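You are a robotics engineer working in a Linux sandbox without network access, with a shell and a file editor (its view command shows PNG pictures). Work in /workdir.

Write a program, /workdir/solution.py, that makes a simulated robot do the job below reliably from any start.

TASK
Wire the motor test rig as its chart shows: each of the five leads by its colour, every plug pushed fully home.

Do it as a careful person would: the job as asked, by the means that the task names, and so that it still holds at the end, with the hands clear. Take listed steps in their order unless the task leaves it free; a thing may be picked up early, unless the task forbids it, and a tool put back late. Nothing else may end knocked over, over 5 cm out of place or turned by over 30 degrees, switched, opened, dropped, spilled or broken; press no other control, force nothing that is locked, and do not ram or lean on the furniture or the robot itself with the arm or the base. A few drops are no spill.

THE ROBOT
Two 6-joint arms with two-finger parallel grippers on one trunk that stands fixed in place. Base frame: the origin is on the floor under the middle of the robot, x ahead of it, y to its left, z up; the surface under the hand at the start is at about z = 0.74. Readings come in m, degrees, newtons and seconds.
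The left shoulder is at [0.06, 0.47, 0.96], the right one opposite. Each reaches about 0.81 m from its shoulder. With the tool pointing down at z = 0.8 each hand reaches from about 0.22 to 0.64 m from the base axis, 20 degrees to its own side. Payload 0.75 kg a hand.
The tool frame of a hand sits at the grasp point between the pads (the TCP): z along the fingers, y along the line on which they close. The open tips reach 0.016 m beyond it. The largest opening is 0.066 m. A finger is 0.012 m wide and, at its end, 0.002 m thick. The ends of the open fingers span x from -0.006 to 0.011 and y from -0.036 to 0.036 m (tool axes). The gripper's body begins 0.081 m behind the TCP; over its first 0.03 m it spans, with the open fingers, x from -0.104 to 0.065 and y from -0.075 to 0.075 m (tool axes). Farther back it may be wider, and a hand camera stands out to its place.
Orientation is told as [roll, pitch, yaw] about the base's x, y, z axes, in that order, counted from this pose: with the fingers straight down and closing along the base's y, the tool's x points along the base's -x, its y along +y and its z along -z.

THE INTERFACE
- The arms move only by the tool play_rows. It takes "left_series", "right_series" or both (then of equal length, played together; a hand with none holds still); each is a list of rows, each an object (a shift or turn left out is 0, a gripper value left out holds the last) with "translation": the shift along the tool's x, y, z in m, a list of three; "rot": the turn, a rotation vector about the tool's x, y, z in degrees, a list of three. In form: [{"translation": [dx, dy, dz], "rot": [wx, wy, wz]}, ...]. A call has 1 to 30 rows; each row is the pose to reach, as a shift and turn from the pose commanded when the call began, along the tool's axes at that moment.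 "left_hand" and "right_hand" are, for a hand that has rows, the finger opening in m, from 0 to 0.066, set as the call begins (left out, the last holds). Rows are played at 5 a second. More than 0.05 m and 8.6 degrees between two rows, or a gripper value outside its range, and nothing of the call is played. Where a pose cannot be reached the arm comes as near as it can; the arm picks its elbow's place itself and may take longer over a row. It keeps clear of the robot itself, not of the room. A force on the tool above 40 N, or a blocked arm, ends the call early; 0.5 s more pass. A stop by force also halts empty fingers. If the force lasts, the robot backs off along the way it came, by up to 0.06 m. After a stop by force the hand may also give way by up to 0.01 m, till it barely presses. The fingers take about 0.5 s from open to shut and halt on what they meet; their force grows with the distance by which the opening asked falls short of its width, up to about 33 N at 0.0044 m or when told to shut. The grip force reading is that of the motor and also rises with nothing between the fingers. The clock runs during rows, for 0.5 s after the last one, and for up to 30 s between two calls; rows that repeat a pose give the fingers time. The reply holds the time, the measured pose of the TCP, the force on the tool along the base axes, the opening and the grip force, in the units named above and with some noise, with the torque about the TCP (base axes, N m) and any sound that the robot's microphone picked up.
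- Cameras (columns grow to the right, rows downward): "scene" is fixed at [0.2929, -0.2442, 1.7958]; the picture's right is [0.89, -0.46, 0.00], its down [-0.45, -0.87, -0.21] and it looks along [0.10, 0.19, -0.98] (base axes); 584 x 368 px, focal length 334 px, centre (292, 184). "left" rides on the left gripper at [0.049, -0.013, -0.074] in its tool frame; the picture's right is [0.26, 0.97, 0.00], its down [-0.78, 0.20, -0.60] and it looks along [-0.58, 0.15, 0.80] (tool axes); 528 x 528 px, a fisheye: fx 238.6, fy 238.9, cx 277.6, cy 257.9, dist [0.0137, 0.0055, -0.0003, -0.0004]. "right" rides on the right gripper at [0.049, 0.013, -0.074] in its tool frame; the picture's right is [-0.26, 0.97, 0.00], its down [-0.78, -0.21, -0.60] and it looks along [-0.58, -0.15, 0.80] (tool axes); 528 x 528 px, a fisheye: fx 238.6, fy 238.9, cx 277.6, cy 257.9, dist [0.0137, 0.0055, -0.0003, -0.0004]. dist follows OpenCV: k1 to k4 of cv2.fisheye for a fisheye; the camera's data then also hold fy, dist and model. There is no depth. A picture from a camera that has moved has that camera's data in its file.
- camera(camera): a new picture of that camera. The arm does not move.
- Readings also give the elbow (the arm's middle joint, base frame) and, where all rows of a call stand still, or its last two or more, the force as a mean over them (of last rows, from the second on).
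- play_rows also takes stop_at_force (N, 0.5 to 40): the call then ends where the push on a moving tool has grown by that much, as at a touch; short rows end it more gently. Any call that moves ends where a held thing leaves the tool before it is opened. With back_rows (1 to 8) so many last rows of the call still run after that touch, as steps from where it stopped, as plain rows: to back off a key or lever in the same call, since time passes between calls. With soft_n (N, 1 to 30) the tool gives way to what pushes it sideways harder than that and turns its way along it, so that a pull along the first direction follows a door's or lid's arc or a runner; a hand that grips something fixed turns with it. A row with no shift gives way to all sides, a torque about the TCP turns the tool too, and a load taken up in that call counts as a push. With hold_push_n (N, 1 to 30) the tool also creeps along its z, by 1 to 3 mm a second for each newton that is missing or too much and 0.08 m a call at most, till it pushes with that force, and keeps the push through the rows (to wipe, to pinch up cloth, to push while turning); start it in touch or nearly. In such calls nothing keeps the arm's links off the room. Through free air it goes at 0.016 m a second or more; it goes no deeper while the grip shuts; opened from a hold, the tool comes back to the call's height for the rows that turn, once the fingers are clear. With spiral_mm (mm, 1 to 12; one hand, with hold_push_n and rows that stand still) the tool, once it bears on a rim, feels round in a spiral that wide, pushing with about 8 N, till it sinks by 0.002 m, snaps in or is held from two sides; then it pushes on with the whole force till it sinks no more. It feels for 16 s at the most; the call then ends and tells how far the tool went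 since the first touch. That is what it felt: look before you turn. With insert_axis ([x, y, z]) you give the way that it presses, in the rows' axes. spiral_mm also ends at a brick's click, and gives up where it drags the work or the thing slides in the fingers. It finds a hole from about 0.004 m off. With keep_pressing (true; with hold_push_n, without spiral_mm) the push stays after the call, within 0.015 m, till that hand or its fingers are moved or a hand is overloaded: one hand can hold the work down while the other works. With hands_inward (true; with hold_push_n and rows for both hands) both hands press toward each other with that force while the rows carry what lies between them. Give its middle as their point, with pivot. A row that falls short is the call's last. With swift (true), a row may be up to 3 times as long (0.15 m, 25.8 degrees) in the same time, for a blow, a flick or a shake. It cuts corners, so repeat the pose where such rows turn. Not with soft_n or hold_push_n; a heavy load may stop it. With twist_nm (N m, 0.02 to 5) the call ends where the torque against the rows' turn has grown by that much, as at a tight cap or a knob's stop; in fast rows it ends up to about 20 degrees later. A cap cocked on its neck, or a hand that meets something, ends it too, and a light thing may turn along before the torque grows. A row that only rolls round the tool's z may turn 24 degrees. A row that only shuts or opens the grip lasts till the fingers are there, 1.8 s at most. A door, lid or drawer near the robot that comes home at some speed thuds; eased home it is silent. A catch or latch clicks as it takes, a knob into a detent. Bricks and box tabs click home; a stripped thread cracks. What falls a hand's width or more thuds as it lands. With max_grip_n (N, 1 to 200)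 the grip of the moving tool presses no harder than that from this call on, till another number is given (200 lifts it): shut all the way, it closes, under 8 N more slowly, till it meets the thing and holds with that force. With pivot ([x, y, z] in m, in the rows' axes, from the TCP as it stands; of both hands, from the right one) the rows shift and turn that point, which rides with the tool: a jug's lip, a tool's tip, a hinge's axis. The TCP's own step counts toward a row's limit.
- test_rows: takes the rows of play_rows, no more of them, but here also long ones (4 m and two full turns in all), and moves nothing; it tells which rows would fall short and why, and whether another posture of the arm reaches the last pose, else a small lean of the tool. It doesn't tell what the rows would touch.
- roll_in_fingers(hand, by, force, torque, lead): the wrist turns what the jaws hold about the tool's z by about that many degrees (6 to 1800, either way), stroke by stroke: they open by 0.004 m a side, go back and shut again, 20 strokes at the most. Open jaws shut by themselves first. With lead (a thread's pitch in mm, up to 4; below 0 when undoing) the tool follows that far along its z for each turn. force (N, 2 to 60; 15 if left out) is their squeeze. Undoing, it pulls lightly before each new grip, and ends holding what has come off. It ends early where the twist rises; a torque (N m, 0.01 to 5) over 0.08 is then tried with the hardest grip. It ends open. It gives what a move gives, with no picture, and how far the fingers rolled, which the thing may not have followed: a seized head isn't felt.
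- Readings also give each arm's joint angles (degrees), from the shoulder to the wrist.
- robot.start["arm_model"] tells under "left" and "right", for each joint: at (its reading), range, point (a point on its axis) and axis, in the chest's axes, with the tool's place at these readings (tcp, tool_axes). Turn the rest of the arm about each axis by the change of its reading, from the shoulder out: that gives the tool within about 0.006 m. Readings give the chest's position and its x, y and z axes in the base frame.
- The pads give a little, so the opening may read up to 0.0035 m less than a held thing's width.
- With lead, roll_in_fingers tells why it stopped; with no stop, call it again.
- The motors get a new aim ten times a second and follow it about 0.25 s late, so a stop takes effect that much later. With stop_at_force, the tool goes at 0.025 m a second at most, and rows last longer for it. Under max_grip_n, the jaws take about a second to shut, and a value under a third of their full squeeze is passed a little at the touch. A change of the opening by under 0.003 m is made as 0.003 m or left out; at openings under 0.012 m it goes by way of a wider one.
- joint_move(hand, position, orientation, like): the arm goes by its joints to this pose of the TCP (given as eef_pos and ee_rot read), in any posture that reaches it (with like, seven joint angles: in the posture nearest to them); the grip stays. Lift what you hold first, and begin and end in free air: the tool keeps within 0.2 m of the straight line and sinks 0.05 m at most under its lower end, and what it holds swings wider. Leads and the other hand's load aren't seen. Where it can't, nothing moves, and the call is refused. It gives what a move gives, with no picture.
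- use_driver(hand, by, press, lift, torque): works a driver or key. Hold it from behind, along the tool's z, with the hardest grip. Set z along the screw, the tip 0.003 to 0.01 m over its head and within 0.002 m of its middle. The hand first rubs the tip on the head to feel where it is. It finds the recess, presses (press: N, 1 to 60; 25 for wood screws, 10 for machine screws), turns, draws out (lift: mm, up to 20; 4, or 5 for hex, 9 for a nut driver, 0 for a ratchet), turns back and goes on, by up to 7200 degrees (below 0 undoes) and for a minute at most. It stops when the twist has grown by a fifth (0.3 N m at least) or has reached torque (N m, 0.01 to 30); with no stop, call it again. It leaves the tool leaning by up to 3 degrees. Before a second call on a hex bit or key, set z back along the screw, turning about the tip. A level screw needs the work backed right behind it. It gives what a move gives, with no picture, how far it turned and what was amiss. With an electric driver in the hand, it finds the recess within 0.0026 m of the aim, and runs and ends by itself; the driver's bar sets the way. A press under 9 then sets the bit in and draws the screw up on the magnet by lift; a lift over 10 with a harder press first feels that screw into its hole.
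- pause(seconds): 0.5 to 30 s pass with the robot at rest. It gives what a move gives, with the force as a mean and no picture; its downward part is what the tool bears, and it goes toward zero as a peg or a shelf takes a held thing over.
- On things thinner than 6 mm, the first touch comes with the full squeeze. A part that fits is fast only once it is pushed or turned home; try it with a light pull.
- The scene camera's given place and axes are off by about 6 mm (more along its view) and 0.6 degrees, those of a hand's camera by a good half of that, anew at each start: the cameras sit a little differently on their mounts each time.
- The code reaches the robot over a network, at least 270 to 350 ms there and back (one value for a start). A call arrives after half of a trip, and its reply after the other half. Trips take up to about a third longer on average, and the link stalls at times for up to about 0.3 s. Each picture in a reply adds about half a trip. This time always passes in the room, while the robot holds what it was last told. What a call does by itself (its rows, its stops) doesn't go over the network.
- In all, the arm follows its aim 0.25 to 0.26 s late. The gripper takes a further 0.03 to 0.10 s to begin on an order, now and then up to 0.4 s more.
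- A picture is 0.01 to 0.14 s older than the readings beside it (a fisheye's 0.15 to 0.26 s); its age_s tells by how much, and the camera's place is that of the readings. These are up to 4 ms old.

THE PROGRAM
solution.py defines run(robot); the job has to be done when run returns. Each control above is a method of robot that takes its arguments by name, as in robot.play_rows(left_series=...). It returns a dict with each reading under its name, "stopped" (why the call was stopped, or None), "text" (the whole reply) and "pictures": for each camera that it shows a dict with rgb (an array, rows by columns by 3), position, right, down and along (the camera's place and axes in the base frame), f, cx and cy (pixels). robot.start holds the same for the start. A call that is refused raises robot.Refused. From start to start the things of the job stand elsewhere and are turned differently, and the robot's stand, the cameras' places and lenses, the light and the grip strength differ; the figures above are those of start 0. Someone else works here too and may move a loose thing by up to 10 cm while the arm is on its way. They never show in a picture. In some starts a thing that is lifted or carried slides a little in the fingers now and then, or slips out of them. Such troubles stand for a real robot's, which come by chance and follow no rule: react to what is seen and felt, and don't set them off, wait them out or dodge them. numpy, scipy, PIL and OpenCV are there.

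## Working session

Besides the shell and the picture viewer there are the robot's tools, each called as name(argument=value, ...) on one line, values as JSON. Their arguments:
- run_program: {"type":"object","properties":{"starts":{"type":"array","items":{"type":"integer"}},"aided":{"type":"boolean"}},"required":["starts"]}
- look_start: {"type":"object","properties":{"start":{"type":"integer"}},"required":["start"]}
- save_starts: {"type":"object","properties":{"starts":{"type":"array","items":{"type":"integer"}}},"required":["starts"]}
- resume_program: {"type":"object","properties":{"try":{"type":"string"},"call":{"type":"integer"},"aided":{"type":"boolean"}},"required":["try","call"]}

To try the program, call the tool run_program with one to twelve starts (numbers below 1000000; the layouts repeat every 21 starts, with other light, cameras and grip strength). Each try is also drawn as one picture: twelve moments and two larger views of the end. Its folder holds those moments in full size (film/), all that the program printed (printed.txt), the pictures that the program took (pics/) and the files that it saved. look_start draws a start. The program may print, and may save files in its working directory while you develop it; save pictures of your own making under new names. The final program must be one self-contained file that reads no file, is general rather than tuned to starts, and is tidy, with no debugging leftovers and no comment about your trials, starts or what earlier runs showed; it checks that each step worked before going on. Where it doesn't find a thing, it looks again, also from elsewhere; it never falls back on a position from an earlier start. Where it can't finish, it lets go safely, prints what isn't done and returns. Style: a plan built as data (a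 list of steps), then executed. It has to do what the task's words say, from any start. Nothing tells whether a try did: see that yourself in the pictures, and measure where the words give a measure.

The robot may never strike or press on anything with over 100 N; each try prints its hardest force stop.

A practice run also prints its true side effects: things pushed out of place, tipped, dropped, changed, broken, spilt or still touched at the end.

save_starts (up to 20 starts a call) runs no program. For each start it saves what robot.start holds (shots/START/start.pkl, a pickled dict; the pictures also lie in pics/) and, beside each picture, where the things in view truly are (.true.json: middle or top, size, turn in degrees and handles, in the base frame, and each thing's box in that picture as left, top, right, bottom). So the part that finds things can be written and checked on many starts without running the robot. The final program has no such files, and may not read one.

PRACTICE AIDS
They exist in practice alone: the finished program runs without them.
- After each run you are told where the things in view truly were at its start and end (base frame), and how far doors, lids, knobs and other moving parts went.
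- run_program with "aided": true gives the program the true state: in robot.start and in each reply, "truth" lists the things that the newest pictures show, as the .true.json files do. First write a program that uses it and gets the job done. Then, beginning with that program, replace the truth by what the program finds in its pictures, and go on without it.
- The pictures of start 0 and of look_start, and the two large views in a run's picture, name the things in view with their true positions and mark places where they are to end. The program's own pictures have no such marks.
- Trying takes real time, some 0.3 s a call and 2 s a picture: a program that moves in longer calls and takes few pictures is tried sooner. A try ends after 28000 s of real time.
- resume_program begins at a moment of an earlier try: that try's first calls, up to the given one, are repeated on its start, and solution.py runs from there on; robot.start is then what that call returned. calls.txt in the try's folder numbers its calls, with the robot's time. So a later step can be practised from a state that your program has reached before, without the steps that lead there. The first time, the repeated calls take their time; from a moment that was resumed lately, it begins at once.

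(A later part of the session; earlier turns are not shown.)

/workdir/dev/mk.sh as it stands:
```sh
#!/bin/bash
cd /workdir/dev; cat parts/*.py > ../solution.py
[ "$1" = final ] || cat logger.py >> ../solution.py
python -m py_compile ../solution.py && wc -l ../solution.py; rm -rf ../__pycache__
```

```bash
cd /workdir; cat dev/parts/50_job*
```

```text
# ---------------------------------------------------------------- grips

FINGERTIP = np.array([[0.0096, 0, 0.016], [-0.0007, 0, 0.016]])
TIP = np.array([PIN_TIP, 0, 0])
TILTS, ROLLS = np.radians([30, 25, 35, 20, 40, 45, 15, 50]), np.radians([0, 6, 12, 18, 24, -6, -12])
GRIPPED = (0.0095, 0.0122)

# ahead: of the body's middle; raised: the fingertips' height over the plug's underside.
Grip = namedtuple("Grip", "tilt ahead raised opening", defaults=(-0.002, 0.0008, 0.026))
Load = namedtuple("Load", "colour pose")
Way = namedtuple("Way", "cost hand tilt")


def tool_on(plug, grip):
    """The tool's pose for this grip on a plug."""
    R = tool_axes(heading(plug), grip.tilt + np.arcsin(plug.R[2, 0]))
    lowest = min(FINGERTIP @ R.T, key=lambda corner: corner[2])
    return Pose(plug.p + grip.ahead * plug.R[:, 0] + [0, 0, grip.raised - LYING_Z] - lowest, R)


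def held_by(grip):
    """A plug's pose in the tool frame for this grip."""
    plug = lying(0, 0, 0)
    return tool_on(plug, grip).inverse() @ plug


def squared(held):
    """A held plug lies flat between the pads."""
    return Pose(held.p * [1, 0, 1], about_y(np.arctan2(-held.R[2, 0], held.R[0, 0])))


def crowding(view, colours, plug, grip):
    """The share of the fingers' way that other leads take up."""
    reach = grip.opening / 2 + 0.003
    along, out, side = np.meshgrid(np.linspace(-0.003, 0.005, 6), np.linspace(0.0075, reach, 9), [1, -1])
    places = lying(*plug.p[:2], heading(plug)).apply(
        np.stack([along + grip.ahead, out * side, np.full_like(out, -0.003)], -1).reshape(-1, 3))
    pixels = view.project(places)
    own = cv2.convexHull(view.project(plug.apply(PLUG_BODY * [1.1, 1.15, 1.15])).astype(np.float32))
    beside = np.array([cv2.pointPolygonTest(own, (float(u), float(v)), False) < 0 for u, v in pixels])
    taken = sample(sum(colours.share[colour] for colour in CHART).astype(np.float32), pixels[None])[0]
    return float(np.mean(taken[beside])) if beside.any() else 0.0


# ---------------------------------------------------------------- the job

# Viewpoints of the left hand, mirrored for the right one: x, y, z, and yaw, tilt and roll in degrees.
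CALIBRATION_VIEWS = ((-0.14, 0.14, 0.17, 0, 45, -15), (-0.12, 0.2, 0.15, -15, 30, 0), (-0.08, 0.12, 0.11, 10, 40, 0),
                     (-0.1, 0.25, 0.13, -25, 40, 10), (-0.16, 0.1, 0.12, 20, 50, 0), (-0.09, 0.18, 0.1, 0, 35, 0))
SURVEY_VIEWS = ((-0.15, 0.11, 0.15, 0, 13, 0), (-0.15, 0.3, 0.15, 0, 10, 0))
FURTHER_VIEWS = ((-0.07, 0.27, 0.12, 0, 12, 0), (-0.13, 0.42, 0.15, 20, 5, 0), (-0.24, 0.34, 0.15, 0, 5, 0),
                 (-0.24, 0.12, 0.15, 0, 8, 0), (-0.15, 0.03, 0.12, -20, 22, 0), (-0.07, 0.1, 0.12, 0, 22, 0))

STANDOFF = 0.028
# The pin tries for the hole at these heights; each group starts with a new look at the plug.
PROBES = ((0, 0, 0.0011, -0.0011), (0, 0.002, -0.002, 0))
PUSHES = (12, 15, 18, 21)
DETOUR = 6  # what a direct way may cost above the best one before the plug is laid down nearer instead


class Job:
    """What is known of the rig and the leads, and the actions that the plan's steps name."""

    def __init__(self, robot):
        self.calibration = Calibration()
        self.arms = {hand: Arm(robot, hand, self.calibration) for hand in HANDS}
        self.loose = {colour: [] for colour in CHART}
        self.cluttered = np.zeros(MAT.shape[:2], bool)
        self.seated = set()     # sockets whose plugs have snapped home
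        self.confirmed = set()  # those of them that have been seen in place since
        self.half_in = {}       # sockets whose plugs need another push, with the pin's depth
        self.tried = Counter()

    # ------------------------------------------------------------ looking

    def look(self, arm):
        """Take a picture and note the loose plugs in it."""
        view = arm.look()
        colours = Colours(view.rgb)
        leads, clear = leads_on_mat(view, colours)
        self.cluttered[clear] = leads[clear]
        sightings = [s for s in find_plugs(view, colours) if not self.is_in_socket(view, s)]
        for colour, known in self.loose.items():
            known[:] = [s._replace(score=0.7 * s.score) if clear[mat_cell(s.pose)] else s for s in known]
        for sighting in sightings:
            self.forget(sighting.colour, sighting.pose)
            self.loose[sighting.colour].append(sighting)
        return view, colours, sightings

    def is_in_socket(self, view, sighting):
        ray = unit(sighting.pose.p - view.pose.p)
        return any(np.linalg.norm(np.cross(plug_at(socket, PIN_LENGTH).p - view.pose.p, ray)) < 0.012
                   for socket in self.seated | set(self.half_in) if WIRING[socket] == sighting.colour)

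    def forget(self, colour, plug):
        self.loose[colour] = [s for s in self.loose[colour] if np.linalg.norm(s.pose.p - plug.p) > 0.015]

    @staticmethod
    def own_side(hand, x, y, z, yaw, tilt, roll):
        side = SIDE[hand]
        return Pose([x, y * side, z], tool_axes(*np.radians([yaw * side, tilt, roll * side])))

    def rest_pose(self, hand):
        return self.calibration.base() @ self.own_side(hand, 0.33, 0.35, 0.96, 0, 10, 0)

    def take(self, hand):
        """This hand's arm, once the other one is out of its way."""
        for other in HANDS:
            if other != hand:
                self.park(other)
        return self.arms[hand]

    def ready(self, hand):
        self.arms[hand].jump(self.rest_pose(hand))

    def park(self, hand):
        arm, rest = self.arms[hand], self.rest_pose(hand)
        if np.linalg.norm(arm.pose.p - rest.p) > 0.04:
            arm.travel(rest)

    def calibrate(self, hand):
        """Find the camera's seat on the hand, then the rig, from as many viewpoints as it takes."""
        arm, pending, sighted, mount = self.take(hand), [], 0, None
        for viewpoint in CALIBRATION_VIEWS:
            pose = self.own_side(hand, *viewpoint)
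            if arm.strain(pose) == np.inf:
                continue
            arm.travel(pose, opening=0.066)
            pending.append(arm.photograph())
            if mount is None and len(pending) > 1:
                mount = fit_mount([view for view, _ in pending], arm.given_mount, arm.opening)
            if mount is not None:
                arm.mount = mount
                sighted += sum(arm.sight(view, q) for view, q in pending)
                pending = []
            if sighted >= 3:
                return
        raise Setback(f"the {hand} camera can't make out " + ("its fingers" if mount is None else "the rig"))

    def survey(self, hand, viewpoints=SURVEY_VIEWS, until=None):
        """Look over the mat, at most until a loose plug of a colour is known."""
        for viewpoint in viewpoints:
            pose = self.own_side(hand, *viewpoint)
            if not self.loose.get(until) and self.arms[hand].strain(pose) < np.inf:
                self.take(hand).travel(pose, opening=0.066)
                self.look(self.arms[hand])

    def search(self, socket):
        """Look from more and more places for a loose plug that belongs in this socket."""
        colour = WIRING[socket]
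        for viewpoints in (SURVEY_VIEWS, FURTHER_VIEWS):
            for hand in sorted(HANDS, key=lambda hand: -SIDE[hand] * SOCKET_Y[socket]):
                self.survey(hand, viewpoints, until=colour)
        if not self.loose[colour]:
            raise Setback(f"no loose {colour} plug is in sight")

    # ------------------------------------------------------------ choosing

    def best_roll(self, arm, socket, held):
        """The roll about the pin with which an arm reaches a socket most easily: (cost, roll)."""
        def cost(roll):
            poses = (plug_at(socket, depth, roll) @ held.inverse() for depth in (PIN_LENGTH, -STANDOFF))
            return max(arm.strain(pose) for pose in poses) + (roll / 0.3) ** 2

        return min((cost(roll), roll) for roll in -SIDE[arm.hand] * ROLLS)

    def ways_into(self, socket):
        """The hands and tilts that can put a plug into a socket, easiest first."""
        ways = []
        for hand, arm in self.arms.items():
            lever = abs(SOCKET_Y[socket] - self.calibration.base().apply(shoulder_of(hand))[1])
            for tilt in TILTS:
                cost = ((tilt - TILTS[0]) / 0.22) ** 2 + (max(lever - 0.44, 0) / 0.04) ** 2
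                ways.append(Way(cost + self.best_roll(arm, socket, held_by(Grip(tilt)))[0], hand, tilt))
        if min(ways).cost == np.inf:
            raise Setback("the socket is out of reach")
        return sorted(way for way in ways if way.cost < min(ways).cost + DETOUR)

    def easiest_pick(self, plug, ways):
        """Of these ways the best one once picking this plug up is counted in."""
        def with_pick(way):
            arm, tool = self.arms[way.hand], tool_on(plug, Grip(way.tilt))
            return way._replace(cost=way.cost + max(arm.strain(tool), arm.strain(tool.shifted([0, 0, 0.05]))))

        return min(map(with_pick, ways))

    def free_spot(self, arm, near_y, ways=None):
        """A clear place where an arm can lay its plug down and, if ways are given, one of them can take it up."""
        room = cv2.distanceTransform(np.uint8(~self.cluttered), cv2.DIST_L2, 5) * MAT_CELL
        grid = np.s_[50:-35:10, ::10]
        spots = MAT[grid].reshape(-1, 3)
        cost = np.hypot(spots[:, 0] + 0.13, spots[:, 1] - near_y) + 8 * np.maximum(0.035 - room[grid].ravel(), 0)
        for x, y, _ in spots[np.argsort(cost)]:
            for yaw in np.radians([0, -20, 20]):
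                spot = lying(x, y, yaw)
                if arm.strain(spot @ arm.load.pose.inverse()) < 1.5 and (
                        ways is None or self.easiest_pick(spot, ways).cost < ways[0].cost + DETOUR / 2):
                    return spot
        raise Setback("there is no place to lay the plug down")

    def likely_plug(self, socket):
        """Of a lead's two loose plugs the left one goes to the left socket; None if none is known."""
        colour = WIRING[socket]
        free = [s for s in sorted(WIRING) if WIRING[s] == colour and s not in self.seated and s not in self.half_in]
        likely = sorted(self.loose[colour], key=lambda s: -s.score)[:len(free)]
        likely.sort(key=lambda s: -s.pose.p[1])
        return likely[min(free.index(socket), len(likely) - 1)].pose if likely and socket in free else None

    # ------------------------------------------------------------ fetching a plug

    def plug_in(self, socket):
        """Bring a plug of the chart's colour to a socket, by way of the mat if one grip won't do."""
        self.tried[socket] += 1
        ways = self.ways_into(socket)
        if socket in self.half_in:
            return self.reseat(socket, ways[0])
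        relays = [Way(((tilt - 0.3) / 0.4) ** 2, hand, tilt) for hand in HANDS for tilt in np.radians(range(-30, 61, 10))]
        for _ in range(8):
            if not self.loose[WIRING[socket]]:
                self.search(socket)
            plug = self.likely_plug(socket)
            way = self.easiest_pick(plug, ways)
            direct = way.cost < ways[0].cost + DETOUR
            if not direct:
                way = self.easiest_pick(plug, relays)
            if way.cost == np.inf:
                self.forget(WIRING[socket], plug)
                continue
            arm = self.take(way.hand)
            if not self.pick(arm, socket, plug, way.tilt):
                continue
            if direct and self.best_roll(arm, socket, arm.load.pose)[0] < np.inf:
                return self.insert(arm, socket)
            self.lay_down(arm, self.free_spot(arm, SOCKET_Y[socket], ways))
        raise Setback("the plug couldn't be picked up")

    def pick(self, arm, socket, plug, tilt):
        """Take a plug off the mat; False if it isn't where it was or the grip fails."""
        colour = WIRING[socket]
        arm.travel(tool_on(plug, Grip(tilt)).shifted([0, 0, 0.05]), opening=0.044)
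        self.forget(colour, plug)
        view, colours, sightings = self.look(arm)
        steps = [(plug.step_to(s.pose), s.pose) for s in sightings if s.colour == colour]
        plug = next((pose for step, pose in steps if np.linalg.norm(step[:2]) < 0.015 and abs(step[5]) < 0.25), None)
        if plug is None:
            return False
        grip = self.choose_grip(view, colours, socket, plug, tilt)
        arm.glide(tool_on(plug, grip).shifted([0, 0, 0.017]), opening=grip.opening)
        close = arm.look()
        plug, agreement = fit_plug([(view, colours), (close, Colours(close.rgb))], colour, plug, CLOSE_SPREAD)
        if agreement < 0.3 or not any(self.pinch(arm, plug, grip._replace(raised=z)) for z in (grip.raised, 0.005)):
            self.tried[socket, grip] += 1
            arm.glide(arm.pose.shifted([0, 0, 0.03]))
            return False
        self.forget(colour, plug)
        arm.load = Load(colour, squared(arm.pose.inverse() @ plug))
        arm.glide(arm.pose.shifted([min(-0.005, -0.045 - plug.apply(TIP)[0]), 0, 0.03]), 0.01)
        return True

    def choose_grip(self, view, colours, socket, plug, tilt):
        """The grip that keeps the fingers best off other leads; a covered plug is first left for later."""
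        grips = [Grip(tilt, ahead, opening=opening) for ahead in (-0.002, -0.005, 0.001, -0.008) for opening in (0.026, 0.02)]
        costs = [crowding(view, colours, plug, g) + 3 * abs(g.ahead + 0.002) + 2 * (0.026 - g.opening) for g in grips]
        if min(costs) > 0.2 and self.tried[socket] == 1:
            raise Setback("another lead lies in the way")
        return grips[np.argmin([cost + 0.15 * self.tried[socket, g] for cost, g in zip(costs, grips)])]

    def pinch(self, arm, plug, grip):
        """Lower the fingers round a plug and shut them; they open again unless they hold just the plug."""
        tool = tool_on(plug, grip)
        arm.glide(tool, 0.004)
        miss = arm.pose.p - tool.p
        if miss[2] > 0.001 or np.linalg.norm(miss[:2]) > 0.0025:
            arm.glide(tool.shifted(-0.6 * miss.clip(-0.003, 0.003)), 0.002)
        if arm.pose.p[2] - tool.p[2] + grip.raised > LYING_Z + 0.0005:
            return False
        arm.grip(0)
        if GRIPPED[0] < arm.opening < GRIPPED[1]:
            return True
        arm.grip(grip.opening)
        return False

    def lay_down(self, arm, spot):
        tool = spot @ arm.load.pose.inverse()
        arm.travel(tool.shifted([0, 0, 0.012]))
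        arm.glide(tool.shifted([0, 0, 0.0015]), 0.004)
        arm.grip(0.024)
        self.loose[arm.load.colour].append(Sighting(arm.load.colour, spot, 1))
        arm.load = None
        arm.glide(tool.shifted([0, 0, 0.05]), 0.012)

    # ------------------------------------------------------------ plugging it in

    @staticmethod
    def tool_at(arm, socket, depth, roll):
        return plug_at(socket, depth, roll) @ arm.load.pose.inverse()

    @staticmethod
    def depth_of(arm):
        return (arm.pose @ arm.load.pose).apply(TIP)[0] - SOCKET_X

    def insert(self, arm, socket):
        """Line the pin up with the socket, feel it in and push it home."""
        roll = self.best_roll(arm, socket, arm.load.pose)[1]
        for move, heights in zip((arm.travel, arm.glide), PROBES):
            move(self.showing_pose(arm, socket, roll))
            self.check_load(arm)
            for height in heights:
                if self.probe(arm, socket, roll, height):
                    return self.push_home(arm, socket, roll)
        raise Setback("the pin doesn't find the hole")

    def showing_pose(self, arm, socket, roll):
        """Short of the socket, and so low that the camera sees the plug's nose against the plate under it."""
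        tool = self.tool_at(arm, socket, -STANDOFF, roll)
        eye, nose = (tool @ arm.mount).p, plug_at(socket, -STANDOFF).apply([BODY_END, 0, LYING_Z])
        backdrop = nose[2] - nose[0] * (nose[2] - eye[2]) / (nose[0] - eye[0])
        return tool.shifted([0, 0, min(SOCKET_Z - SOCKET_RADIUS - 0.003 - backdrop, 0)])

    def check_load(self, arm):
        """See how the plug lies in the fingers now."""
        colour, before = arm.load
        held, agreement = fit_held_plug(arm.look().at(arm.mount), colour, before, arm.opening)
        if arm.opening < GRIPPED[0] or agreement < 0.3 or np.linalg.norm(before.step_to(held)[3:]) > 0.22:
            raise Setback("the plug has slipped in the fingers")
        arm.load = Load(colour, held)

    def probe(self, arm, socket, roll, height):
        """Lead the pin gently to the hole; True if it goes in. A touch on the socket tells where the tip is."""
        for depth in (-0.008, -0.0025, 0.0035):
            arm.glide(self.tool_at(arm, socket, depth, roll).shifted([0, 0, height]), 0.004)
        touch = self.depth_of(arm)
        for force, least in ((3, -0.0005), (8, 0.0018)):
            if self.depth_of(arm) < least:
                break
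            self.push(arm, socket, roll, force)
        if self.depth_of(arm) > 0.005:
            return True
        sight_line = unit(arm.load.pose.apply(TIP) - arm.mount.p)
        error = np.clip(-0.6 * touch / (arm.pose.R @ sight_line)[0], -0.002, 0.004)
        arm.load = arm.load._replace(pose=arm.load.pose.shifted(error * sight_line))
        return False

    def push(self, arm, socket, roll, force):
        depth = min(self.depth_of(arm) + 0.0025, PIN_LENGTH)
        arm.press(self.tool_at(arm, socket, depth, roll), arm.load.pose.apply(TIP), force)

    def push_home(self, arm, socket, roll):
        """Push harder and harder until the plug snaps in, let go of it and see that it stays."""
        arm.snapped = False
        try:
            for force in PUSHES:
                if not arm.snapped:
                    self.push(arm, socket, roll, force)
            arm.press(self.tool_at(arm, socket, min(self.depth_of(arm), PIN_LENGTH), roll), arm.load.pose.p, 0, rows=4)
        except Halted:
            if not arm.snapped:
                raise
        if not arm.snapped:
            raise Setback("the plug didn't snap home")
        arm.grip(0.021)
        arm.load = None
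        self.seated.add(socket)
        self.confirmed.clear()
        arm.glide(arm.pose.shifted(about_x(roll) @ [-0.012, 0, 0.03]))
        self.look(arm)

    def reseat(self, socket, way):
        """Grip a plug that sits partly in its socket and push it home."""
        arm, held = self.take(way.hand), held_by(Grip(way.tilt))
        roll = self.best_roll(arm, socket, held)[1]
        tool = plug_at(socket, self.half_in[socket], roll) @ held.inverse()
        arm.travel(tool.shifted(about_x(roll) @ [-0.008, 0, 0.025]), opening=0.026)
        arm.look()
        arm.glide(tool, 0.004)
        arm.grip(0)
        arm.load = Load(WIRING[socket], squared(arm.pose.inverse() @ plug_at(socket, self.half_in.pop(socket), roll)))
        if arm.opening < GRIPPED[0]:
            raise Setback("there is no plug to grip")
        self.push_home(arm, socket, roll)

    def inspect(self, socket):
        """See what sits in a socket, from up to three viewpoints; its neighbours are checked on the way."""
        hand, depth = self.ways_into(socket)[0].hand, None
        for x, aside, z, tilt in ((-0.04, -0.02, 0.12, 35), (-0.04, 0.04, 0.11, 35), (-0.07, 0.01, 0.1, 45)):
            poses = [self.own_side(hand, x, SIDE[hand] * SOCKET_Y[socket] + aside, z, 0, tilt, -roll) for roll in (0, 12, 24)]
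            pose = min(poses, key=self.arms[hand].strain)
            if socket in self.confirmed or self.arms[hand].strain(pose) == np.inf:
                continue
            self.take(hand).travel(pose, opening=0.066)
            view, colours, _ = self.look(self.arms[hand])
            depths = {s: pin_depth(view, colours, s) for s in WIRING if abs(SOCKET_Y[s] - pose.p[1]) < 0.11}
            self.confirmed |= {s for s in self.seated if (depths.get(s) or 0) > PIN_LENGTH - 0.0025}
            depth = depths[socket] or depth
        if socket not in self.confirmed:
            self.seated.discard(socket)
            if depth is not None:
                self.half_in[socket] = min(depth, PIN_LENGTH)

    def recover(self):
        """Back away from the rig and lay down whatever is held."""
        for arm in self.arms.values():
            try:
                if arm.load and self.depth_of(arm) > -0.02:
                    arm.glide(arm.pose.shifted([-0.025 - self.depth_of(arm), 0, 0]), 0.004)
                if arm.load and arm.opening > 0.006:
                    self.lay_down(arm, self.free_spot(arm, arm.pose.p[1]))
                elif arm.opening < 0.016:
                    arm.load = None
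                    arm.grip(0.026)
            except Setback as setback:
                print(f"the {arm.hand} hand couldn't free itself: {setback}")


# ---------------------------------------------------------------- the plan

Step = namedtuple("Step", "action subject tries", defaults=(3,))

PREPARATION = [Step("ready", "left"), Step("ready", "right"), Step("calibrate", "left"), Step("survey", "left"),
               Step("calibrate", "right"), Step("survey", "right")]
INSPECTION = [Step("inspect", socket) for socket in sorted(WIRING)]
FINISH = [Step("park", hand) for hand in HANDS]


def wiring_steps(job):
    """One step for each open socket; plugs that lie nearest to the rig go first, before leads hang over them."""
    def distance(socket):
        plug = job.likely_plug(socket)
        return -plug.p[0] if plug else np.inf

    return [Step("plug_in", socket) for socket in sorted(set(WIRING) - job.seated, key=distance)]


def execute(job, plan):
    """Do the steps in turn; one that fails goes to the back while it has tries left. True if all worked."""
    queue, complete = deque(plan), True
    while queue:
        step = queue.popleft()
        try:
            getattr(job, step.action)(step.subject)
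        except Setback as setback:
            print(f"{step.action} {step.subject}: {setback}")
            job.recover()
            if step.tries > 1:
                queue.append(step._replace(tries=step.tries - 1))
            else:
                complete = False
    return complete


def run(robot):
    job = Job(robot)
    if execute(job, PREPARATION):
        for _ in range(3):
            execute(job, wiring_steps(job) + INSPECTION)
            if job.confirmed == set(WIRING):
                break
    job.recover()
    execute(job, FINISH)
    missing = [f"{WIRING[socket]} in {SOCKETS[socket]}" for socket in sorted(set(WIRING) - job.confirmed)]
    print("Not done: " + ", ".join(missing) if missing else "All ten plugs are home.")
```

```bash
cd /workdir/dev; cat logger.py; cat core.py lk.py t18.py; ls ../runs ../runs/008* | head -50
```

```text
# ---- development logger
import pickle as _pk, time as _time, sys as _sys, traceback as _tb
_L = open('log.txt', 'w'); _S = dict(n=0, truth=None, clock=0, job=None, looks=[], pic=None, last=None); _CAP = 520
np.set_printoptions(precision=1, suppress=True, linewidth=200)
def _log(*a): print(f"{_S['n']:3d} {_S['clock']:5.0f}", *a, file=_L, flush=True)
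def _pp(P): return f"{P.p*1000} y{np.degrees(heading(P)):.0f} p{np.degrees(np.arcsin(P.R[2,0])):.1f} r{np.degrees(np.arcsin(P.R[2,1])):.0f}"
class _Cap(Exception): pass
class _Spy:
    def __init__(s, r): s.r = r; s.start = r.start; s.Refused = r.Refused
    def __getattr__(s, k):
        def f(**kw):
            if _S['n'] >= _CAP: raise _Cap()
            r = getattr(s.r, k)(**kw); _S['n'] += 1; _S['clock'] = r.get('clock', _S['clock']); _S['last'] = r
            if 'truth' in r: _S['truth'] = r['truth']
            ex = [l for l in r['text'].split('\n') if not l.startswith(('left', 'right', 'chest', 'clock', 'head', 'taken', 'stops so'))]
            if ex: _log('      !!', ex)
            return r
        return f
def _wrap(owner, name, after, before=None):
    old = owner[name] if isinstance(owner, dict) else getattr(owner, name)
    def new(*a, **k):
        if before: before(*a, **k)
        r = old(*a, **k)
        if after: after(r, *a, **k)
        return r
    if isinstance(owner, dict): owner[name] = new
    else: setattr(owner, name, new)
def _err(arm, pose):
    e = pose.step_to(arm.pose); F = np.array(_S['last'].get(arm.hand + '_mean force', _S['last'][arm.hand + '_contact_force']))
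    return f"err {e[:3]*1000} {np.degrees(e[3:])} dq {' '.join('%.2f' % v for v in np.degrees(arm.q-arm.command))} F {F}"
def _looked(v, arm):
    _S['looks'].append(dict(n=_S['n'], hand=arm.hand, pic={k: x for k, x in v.picture.items() if k != 'rgb'}, jpg=cv2.imencode('.png', v.rgb)[1], p=v.pose.p, R=v.pose.R, tp=arm.pose.p, tR=arm.pose.R, q=arm.q,
                            truth=_S['truth'], rig=arm.calibration.values[:4] + Calibration.RIG_GUESS, opening=arm.opening))
    t = [t for t in _S['truth'] or [] if 'plug' in t['name']]
    if t:
        t = min(t, key=lambda t: np.linalg.norm(arm.calibration.base().apply(t['centre']) - arm.pose.p))
        _log('      true', t['name'][:6], arm.calibration.base().apply(t['centre']) * 1000, t['centre'], t['yaw'] - 90, t['tilt'])
_wrap(Arm, 'look', _looked)
def _sight_before(arm, v, q): _S['before'] = arm.calibration.pose(arm.hand, q)
def _sight_after(r, arm, v, q):
    e = _S['before'].step_to(arm.calibration.pose(arm.hand, q)); _log('    sight', arm.hand, r, e[:3] * 1000, np.degrees(e[3:]))
_wrap(Arm, 'sight', _sight_after, _sight_before)
_wrap(Arm, 'travel', lambda r, a, p, *x, **k: _log('  travel', a.hand, p.p * 1000, _err(a, p)))
_wrap(Arm, 'jump', lambda r, a, p, *x, **k: _log('  jump', a.hand, p.p * 1000, _err(a, p)))
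_wrap(Arm, 'glide', lambda r, a, p, *x, **k: _log('  glide', p.p * 1000, _err(a, p)))
_wrap(Arm, 'press', lambda r, a, p, pt, f, **k: _log('  press', f, 'x', round(p.apply(pt)[0] * 1000, 1), 'tip', a.pose.apply(pt) * 1000, _err(a, p)))
_wrap(Arm, 'grip', lambda r, a, o, **k: _log('  grip', o, a.opening, a.pose.p * 1000))
_wrap(Job, 'look', lambda r, j, a, **k: r[2] and _log('    saw', *[f"{s.colour} {(s.pose.p[:2]*1000).round()} {np.degrees(heading(s.pose)):.0f} {s.score:.2f};" for s in r[2]]))
_wrap(Job, 'plug_in', None, lambda j, s: _log('PLUG_IN', WIRING[s], s))
_wrap(Job, 'search', None, lambda j, s: _log('SEARCH', WIRING[s], s))
_wrap(Job, 'reseat', None, lambda j, s, w: _log('RESEAT', WIRING[s], s))
_wrap(Job, 'pick', lambda r, j, a, *x, **k: _log(' picked', r and _pp(Pose([0, 0, 0], DOWN) @ a.load.pose)), lambda j, a, c, p, t, **k: _log(' pick', a.hand, WIRING[c], _pp(p), 'tilt', round(np.degrees(t))))
_wrap(Job, 'pinch', lambda r, j, a, p, g: (_log('  pinch', r, _pp(p), np.array(g[1:]) * 1000), _S['looks'][-1].update(plug=(p.p, p.R))))
_wrap(Job, 'lay_down', None, lambda j, a, s: _log(' lay_down', _pp(s)))
_wrap(Job, 'probe', lambda r, j, a, s, roll, h: _log(' probe', r, h * 1000, a.hand, WIRING[s]))
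_wrap(Job, 'insert', lambda r, *a: _log(' inserted'), lambda j, a, s: _log(' insert', s, 'y', SOCKET_Y[s], 'roll', np.degrees(j.best_roll(a, s, a.load.pose)[1]).round()))
_wrap(Job, 'recover', None, lambda j: _log('RECOVER', repr(_sys.exception())))
_wrap(globals(), 'fit_mount', lambda r, v, m, o: _log('mount', r and m.step_to(r) * 1000))
_wrap(globals(), 'pin_depth', lambda r, v, c, s: _log('    depth', s, r and round(r * 1000, 1)))
def _held_after(r, v, c, g, o):
    d = g.inverse() @ r[0]; _log('    held', _pp(d), 'tip', (d.apply([PIN_TIP, 0, 0]) - [PIN_TIP, 0, 0]) * 1000, round(r[1], 2), o)
    _S['looks'][-1].update(colour=c, anchor=(g.p, g.R), held=(r[0].p, r[0].R))
_wrap(globals(), 'fit_held_plug', _held_after)
_run = run
def run(robot):
    t = _time.time()
    try: _run(_Spy(robot))
    except _Cap: print('CAPPED')
    finally:
        _log('real', round(_time.time() - t), 'cpu', round(_time.process_time())); _pk.dump(_S['looks'], open('looks.pkl', 'wb'))
import glob as _g
for _f in sorted(_g.glob('/workdir/dev/parts/*.py')): exec(compile(open(_f).read(),_f,'exec'))
import pickle, json, time, sys
np.set_printoptions(precision=4,suppress=True,linewidth=180)
def save(n,im): cv2.imwrite('/workdir/v/'+n+'.png',np.ascontiguousarray(im[...,::-1] if im.ndim==3 else im))
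def grid(ims,n):
    ims=list(ims)
    while len(ims)%n: ims.append(np.zeros_like(ims[0]))
    return np.vstack([np.hstack(ims[i:i+n]) for i in range(0,len(ims),n)])
def loadpic(f):
    f=f.replace('.png',''); d=json.load(open(f+'.json')); d['rgb']=cv2.imread(f+'.png')[...,::-1].copy(); return d
from core import *
def looks(run):
    L=pickle.load(open(f'/workdir/runs/{run}/looks.pkl','rb'))
    for l in L:
        l['T']=Pose(l['tp'],l['tR'])
    return L
def view(l):
    p=dict(l['pic']); p['rgb']=cv2.imdecode(l['jpg'],1); return View(p,Pose(l['p'],l['R']))
def crop(v,c,w,h,z,g=0.7):
    M=np.array([[z,0,-z*(c[0]-w/2)+(z-1)/2],[0,z,-z*(c[1]-h/2)+(z-1)/2]],float)
    im=cv2.warpAffine(v.rgb,M,(int(w*z),int(h*z)),flags=cv2.INTER_CUBIC); return (255*(im/190).clip(0,1)**g).astype(np.uint8),M
def dots(im,M,px,col=(255,255,0)):
    for p in px: cv2.circle(im,tuple((M@np.r_[p,1]).round().astype(int)),1,col,-1)
def heldpic(l,z=3):
    v=view(l); im,M=crop(v,v.project(l['T'].apply([0.008,0,0.012]))+[0,-5],80,110,z)
    if 'held' in l:
        P=l['T']@Pose(*l['held']); dots(im,M,v.project(P.apply(np.vstack([plug_outline(v,P).points[::3],[PIN_TIP,0,0]]))))
    cv2.putText(im,str(l['n']),(5,20),0,0.6,(255,255,0),2); return im
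def true_plug(l,origin):
    P=l['T']@Pose(*l['anchor'])
    t=min((t for t in l['truth'] if t['name']==l['colour']+' test plug'),key=lambda t:np.linalg.norm(np.array(t['centre'])-origin-P.p))
    return np.array(t['centre'])-origin,t['yaw']-90,t['tilt']-90
from lk import *
L=looks('008_start2'); out={}
for l in L:
    if 'held' in l or l['n']<130: continue
    v=view(l); S=[s for s in WIRING if abs(SOCKET_Y[s]-l['tp'][1])<0.11]
    if l['n']>620 and l['n']%3: continue
    if not S or np.linalg.norm(l['p'][[0,2]]-[0,0.048])>0.22: continue
    c=Colours(v.rgb); print(l['n'],(l['tp']*1000).round(),{s:(lambda d:d and round(float(d)*1000,1))(pin_depth(v,c,s)) for s in S})
../runs:
002_start0
003_start0
003_start3
004_start0
005_start0
006_start0
007_start0
008_start2
009_start0
009_start2

../runs/008_start2:
calls.txt
film
film.png
log.txt
looks.pkl
pics
printed.txt
solution.py
```

```bash
cd /workdir/dev; ./mk.sh
```

```text
1402 ../solution.py
```

run_program(starts=[0,2,3,5], aided=true)

```text
start 0: the program ran to its end; ended at 983 s after 520 calls; force stops 0; side effects: none; picture: runs/010_start0/film.png
truly, at the start (base frame, m): red test lead middle [0.371, 0.125, 0.742]; red test plug middle [0.494, 0.167, 0.746], turned 89.0 degrees; red test plug middle [0.492, 0.079, 0.746], turned 89.0 degrees; yellow test lead middle [0.277, -0.172, 0.743]; yellow test plug middle [0.39, -0.125, 0.746], turned 87.0 degrees; yellow test plug middle [0.406, -0.212, 0.746], turned 92.0 degrees; black test lead middle [0.333, 0.279, 0.742]; black test plug middle [0.461, 0.262, 0.746], turned 63.0 degrees; black test plug middle [0.421, 0.184, 0.746], turned 63.0 degrees; blue test lead middle [0.266, -0.186, 0.744]; blue test plug middle [0.395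, -0.177, 0.746], turned 77.0 degrees; blue test plug middle [0.371, -0.261, 0.746], turned 77.0 degrees; purple test lead middle [0.365, -0.097, 0.742]; purple test plug middle [0.482, -0.146, 0.746], turned 86.0 degrees
truly, at the end (base frame, m): red test lead middle [0.454, 0.071, 0.766]; red test plug middle [0.527, 0.179, 0.788], turned 91.0 degrees; red test plug middle [0.529, 0.112, 0.788], turned 91.0 degrees; yellow test lead middle [0.297, -0.076, 0.743]; yellow test plug middle [0.396, 0.033, 0.752], turned 95.0 degrees; yellow test plug middle [0.412, -0.214, 0.746], turned 56.0 degrees; black test lead middle [0.393, 0.147, 0.754]; black test plug middle [0.529, 0.227, 0.788], turned 90.0 degrees; black test plug middle [0.466, -0.002, 0.747], turned 50.0 degrees; blue test lead middle [0.269, -0.184, 0.743]; blue test plug middle [0.397, -0.176, 0.746], turned 69.0 degrees; blue test plug middle [0.375, -0.259, 0.746], turned 77.0 degrees; purple test lead middle [0.366, -0.095, 0.742]; purple test plug middle [0.492, -0.059, 0.746], turned 87.0 degrees; purple test plug middle [0.484, -0.139, 0.746], turned 93.0 degrees
plug_in 9: the plug couldn't be picked up
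plug_in 11: the plug couldn't be picked up
plug_in 6: the pin doesn't find the hole
plug_in 7: the plug couldn't be picked up
plug_in 8: the plug couldn't be picked up
plug_in 5: the plug has slipped in the fingers
plug_in 10: the plug couldn't be picked up
CAPPED

start 2: the program ran to its end; ended at 1231 s after 520 calls; force stops 1, the hardest at 40 N; side effects: none; picture: runs/010_start2/film.png
truly, at the start (base frame, m): red test lead middle [0.373, 0.167, 0.742]; red test plug middle [0.496, 0.208, 0.746], turned 89.0 degrees; red test plug middle [0.494, 0.12, 0.746], turned 89.0 degrees; yellow test lead middle [0.294, -0.106, 0.742]; yellow test plug middle [0.424, -0.101, 0.746], turned 73.0 degrees; yellow test plug middle [0.398, -0.185, 0.746], turned 73.0 degrees; black test lead middle [0.342, 0.315, 0.742]; black test plug middle [0.444, 0.395, 0.746], turned 108.0 degrees; black test plug middle [0.471, 0.312, 0.746], turned 108.0 degrees; blue test lead middle [0.298, -0.241, 0.742]; blue test plug middle [0.427, -0.256, 0.746], turned 63.0 degrees; blue test plug middle [0.388, -0.335, 0.746], turned 63.0 degrees; purple test lead middle [0.285, 0.018, 0.742]; purple test plug middle [0.41, 0.051, 0.746], turned 85.0 degrees; purple test plug middle [0.402, -0.037, 0.746], turned 85.0 degrees
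truly, at the end (base frame, m): red test lead middle [0.411, 0.189, 0.763]; red test plug middle [0.529, 0.229, 0.788], turned 90.0 degrees; red test plug middle [0.529, 0.162, 0.788], turned 90.0 degrees; yellow test lead middle [0.416, -0.004, 0.758]; yellow test plug middle [0.468, 0.038, 0.758], turned 120.0 degrees; yellow test plug middle [0.529, -0.035, 0.788], turned 89.0 degrees; black test lead middle [0.421, 0.008, 0.776]; black test plug middle [0.355, 0.122, 0.746], turned 33.0 degrees; black test plug middle [0.528, 0.009, 0.788], turned 90.0 degrees; blue test lead middle [0.447, -0.065, 0.774]; blue test plug middle [0.529, -0.079, 0.788], turned 89.0 degrees; blue test plug middle [0.529, -0.188, 0.788], turned 88.0 degrees; purple test lead middle [0.432, -0.21, 0.77]; purple test plug middle [0.528, -0.123, 0.788], turned 91.0 degrees; purple test plug middle [0.529, -0.235, 0.788], turned -153.0 degrees
plug_in 1: the pin doesn't find the hole
plug_in 5: another lead lies in the way
plug_in 1: the plug couldn't be picked up
plug_in 5: the plug has slipped in the fingers
plug_in 1: the plug couldn't be picked up
plug_in 5: the plug couldn't be picked up
plug_in 1: stopped in row 20 (right hand): the force on the tool passed its limit at 40 N (the readings are from after the stop); the commanded pose is now the measured one
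plug_in 6: the plug couldn't be picked up
plug_in 5: the plug couldn't be picked up
CAPPED

start 3: the program ran to its end; ended at 1226 s after 520 calls; force stops 1, the hardest at 40 N; side effects: none; picture: runs/010_start3/film.png
truly, at the start (base frame, m): red test lead middle [0.307, 0.1, 0.743]; red test plug middle [0.378, 0.206, 0.746], turned 125.0 degrees; red test plug middle [0.432, 0.136, 0.747], turned 124.0 degrees; yellow test lead middle [0.339, -0.145, 0.742]; yellow test plug middle [0.456, -0.089, 0.746], turned 96.0 degrees; yellow test plug middle [0.464, -0.176, 0.746], turned 95.0 degrees; black test lead middle [0.278, 0.306, 0.742]; black test plug middle [0.398, 0.354, 0.746], turned 92.0 degrees; black test plug middle [0.401, 0.266, 0.746], turned 92.0 degrees; blue test lead middle [0.354, -0.208, 0.745]; blue test plug middle [0.474, -0.25, 0.746], turned 53.0 degrees; blue test plug middle [0.424, -0.32, 0.746], turned 50.0 degrees; purple test lead middle [0.32, 0.076, 0.745]; purple test plug middle [0.449, 0.083, 0.746], turned 77.0 degrees; purple test plug middle [0.426, 0.0, 0.746], turned 71.0 degrees
truly, at the end (base frame, m): red test lead middle [0.484, 0.107, 0.776]; yellow test lead middle [0.399, -0.043, 0.75]; yellow test plug middle [0.486, -0.049, 0.746], turned 66.0 degrees; yellow test plug middle [0.528, -0.035, 0.788], turned 90.0 degrees; black test lead middle [0.481, 0.099, 0.774]; black test plug middle [0.528, 0.009, 0.788], turned 90.0 degrees; blue test lead middle [0.426, -0.108, 0.764]; blue test plug middle [0.528, -0.079, 0.788], turned 91.0 degrees; blue test plug middle [0.529, -0.189, 0.788], turned 90.0 degrees; purple test lead middle [0.483, -0.095, 0.776]; purple test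 plug middle [0.529, -0.123, 0.788], turned 89.0 degrees; purple test plug middle [0.528, -0.234, 0.788], turned 88.0 degrees
plug_in 5: the plug couldn't be picked up
plug_in 9: stopped in row 1 (right hand): the force on the tool passed its limit at 40 N (the readings are from after the stop); the commanded pose is now the measured one
plug_in 1: the plug couldn't be picked up
plug_in 2: another lead lies in the way
plug_in 5: stopped in row 10 (left hand): the held thing left the tool; the commanded pose is now the measured one
plug_in 5: the plug couldn't be picked up
CAPPED

start 5: the program ran to its end; ended at 1125 s after 520 calls; force stops 0; side effects: none; picture: runs/010_start5/film.png
truly, at the start (base frame, m): red test lead middle [0.313, 0.021, 0.743]; red test plug middle [0.438, 0.052, 0.746], turned 84.0 degrees; red test plug middle [0.429, -0.036, 0.746], turned 84.0 degrees; yellow test lead middle [0.362, -0.189, 0.742]; yellow test plug middle [0.48, -0.134, 0.746], turned 95.0 degrees; yellow test plug middle [0.488, -0.222, 0.746], turned 95.0 degrees; black test lead middle [0.279, 0.232, 0.742]; black test plug middle [0.405, 0.201, 0.746], turned 56.0 degrees; black test plug middle [0.356, 0.128, 0.746], turned 56.0 degrees; blue test lead middle [0.366, -0.391, 0.742]; blue test plug middle [0.434, -0.281, 0.746], turned 128.0 degrees; blue test plug middle [0.489, -0.35, 0.746], turned 128.0 degrees; purple test lead middle [0.321, -0.068, 0.742]; purple test plug middle [0.431, 0.004, 0.746], turned 101.0 degrees; purple test plug middle [0.449, -0.082, 0.746], turned 101.0 degrees
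truly, at the end (base frame, m): red test lead middle [0.452, 0.014, 0.772]; red test plug middle [0.529, 0.179, 0.788], turned 90.0 degrees; red test plug middle [0.495, -0.197, 0.788], turned 7.0 degrees; yellow test lead middle [0.434, 0.008, 0.765]; yellow test plug middle [0.529, 0.024, 0.788], turned 90.0 degrees; yellow test plug middle [0.529, -0.085, 0.788], turned 90.0 degrees; black test lead middle [0.428, 0.094, 0.765]; black test plug middle [0.529, 0.227, 0.788], turned 90.0 degrees; black test plug middle [0.529, -0.041, 0.788], turned 90.0 degrees; blue test lead middle [0.442, -0.154, 0.772]; blue test plug middle [0.529, -0.129, 0.788], turned 91.0 degrees; blue test plug middle [0.528, -0.239, 0.788], turned 90.0 degrees; purple test lead middle [0.412, -0.224, 0.76]; purple test plug middle [0.529, -0.173, 0.788], turned 90.0 degrees; purple test plug middle [0.528, -0.285, 0.788], turned 90.0 degrees
calibrate left: the left camera can't make out the rig
plug_in 8: the plug couldn't be picked up
plug_in 3: the plug couldn't be picked up
plug_in 1: the plug couldn't be picked up
plug_in 3: the plug couldn't be picked up
plug_in 3: the plug couldn't be picked up
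CAPPED
```

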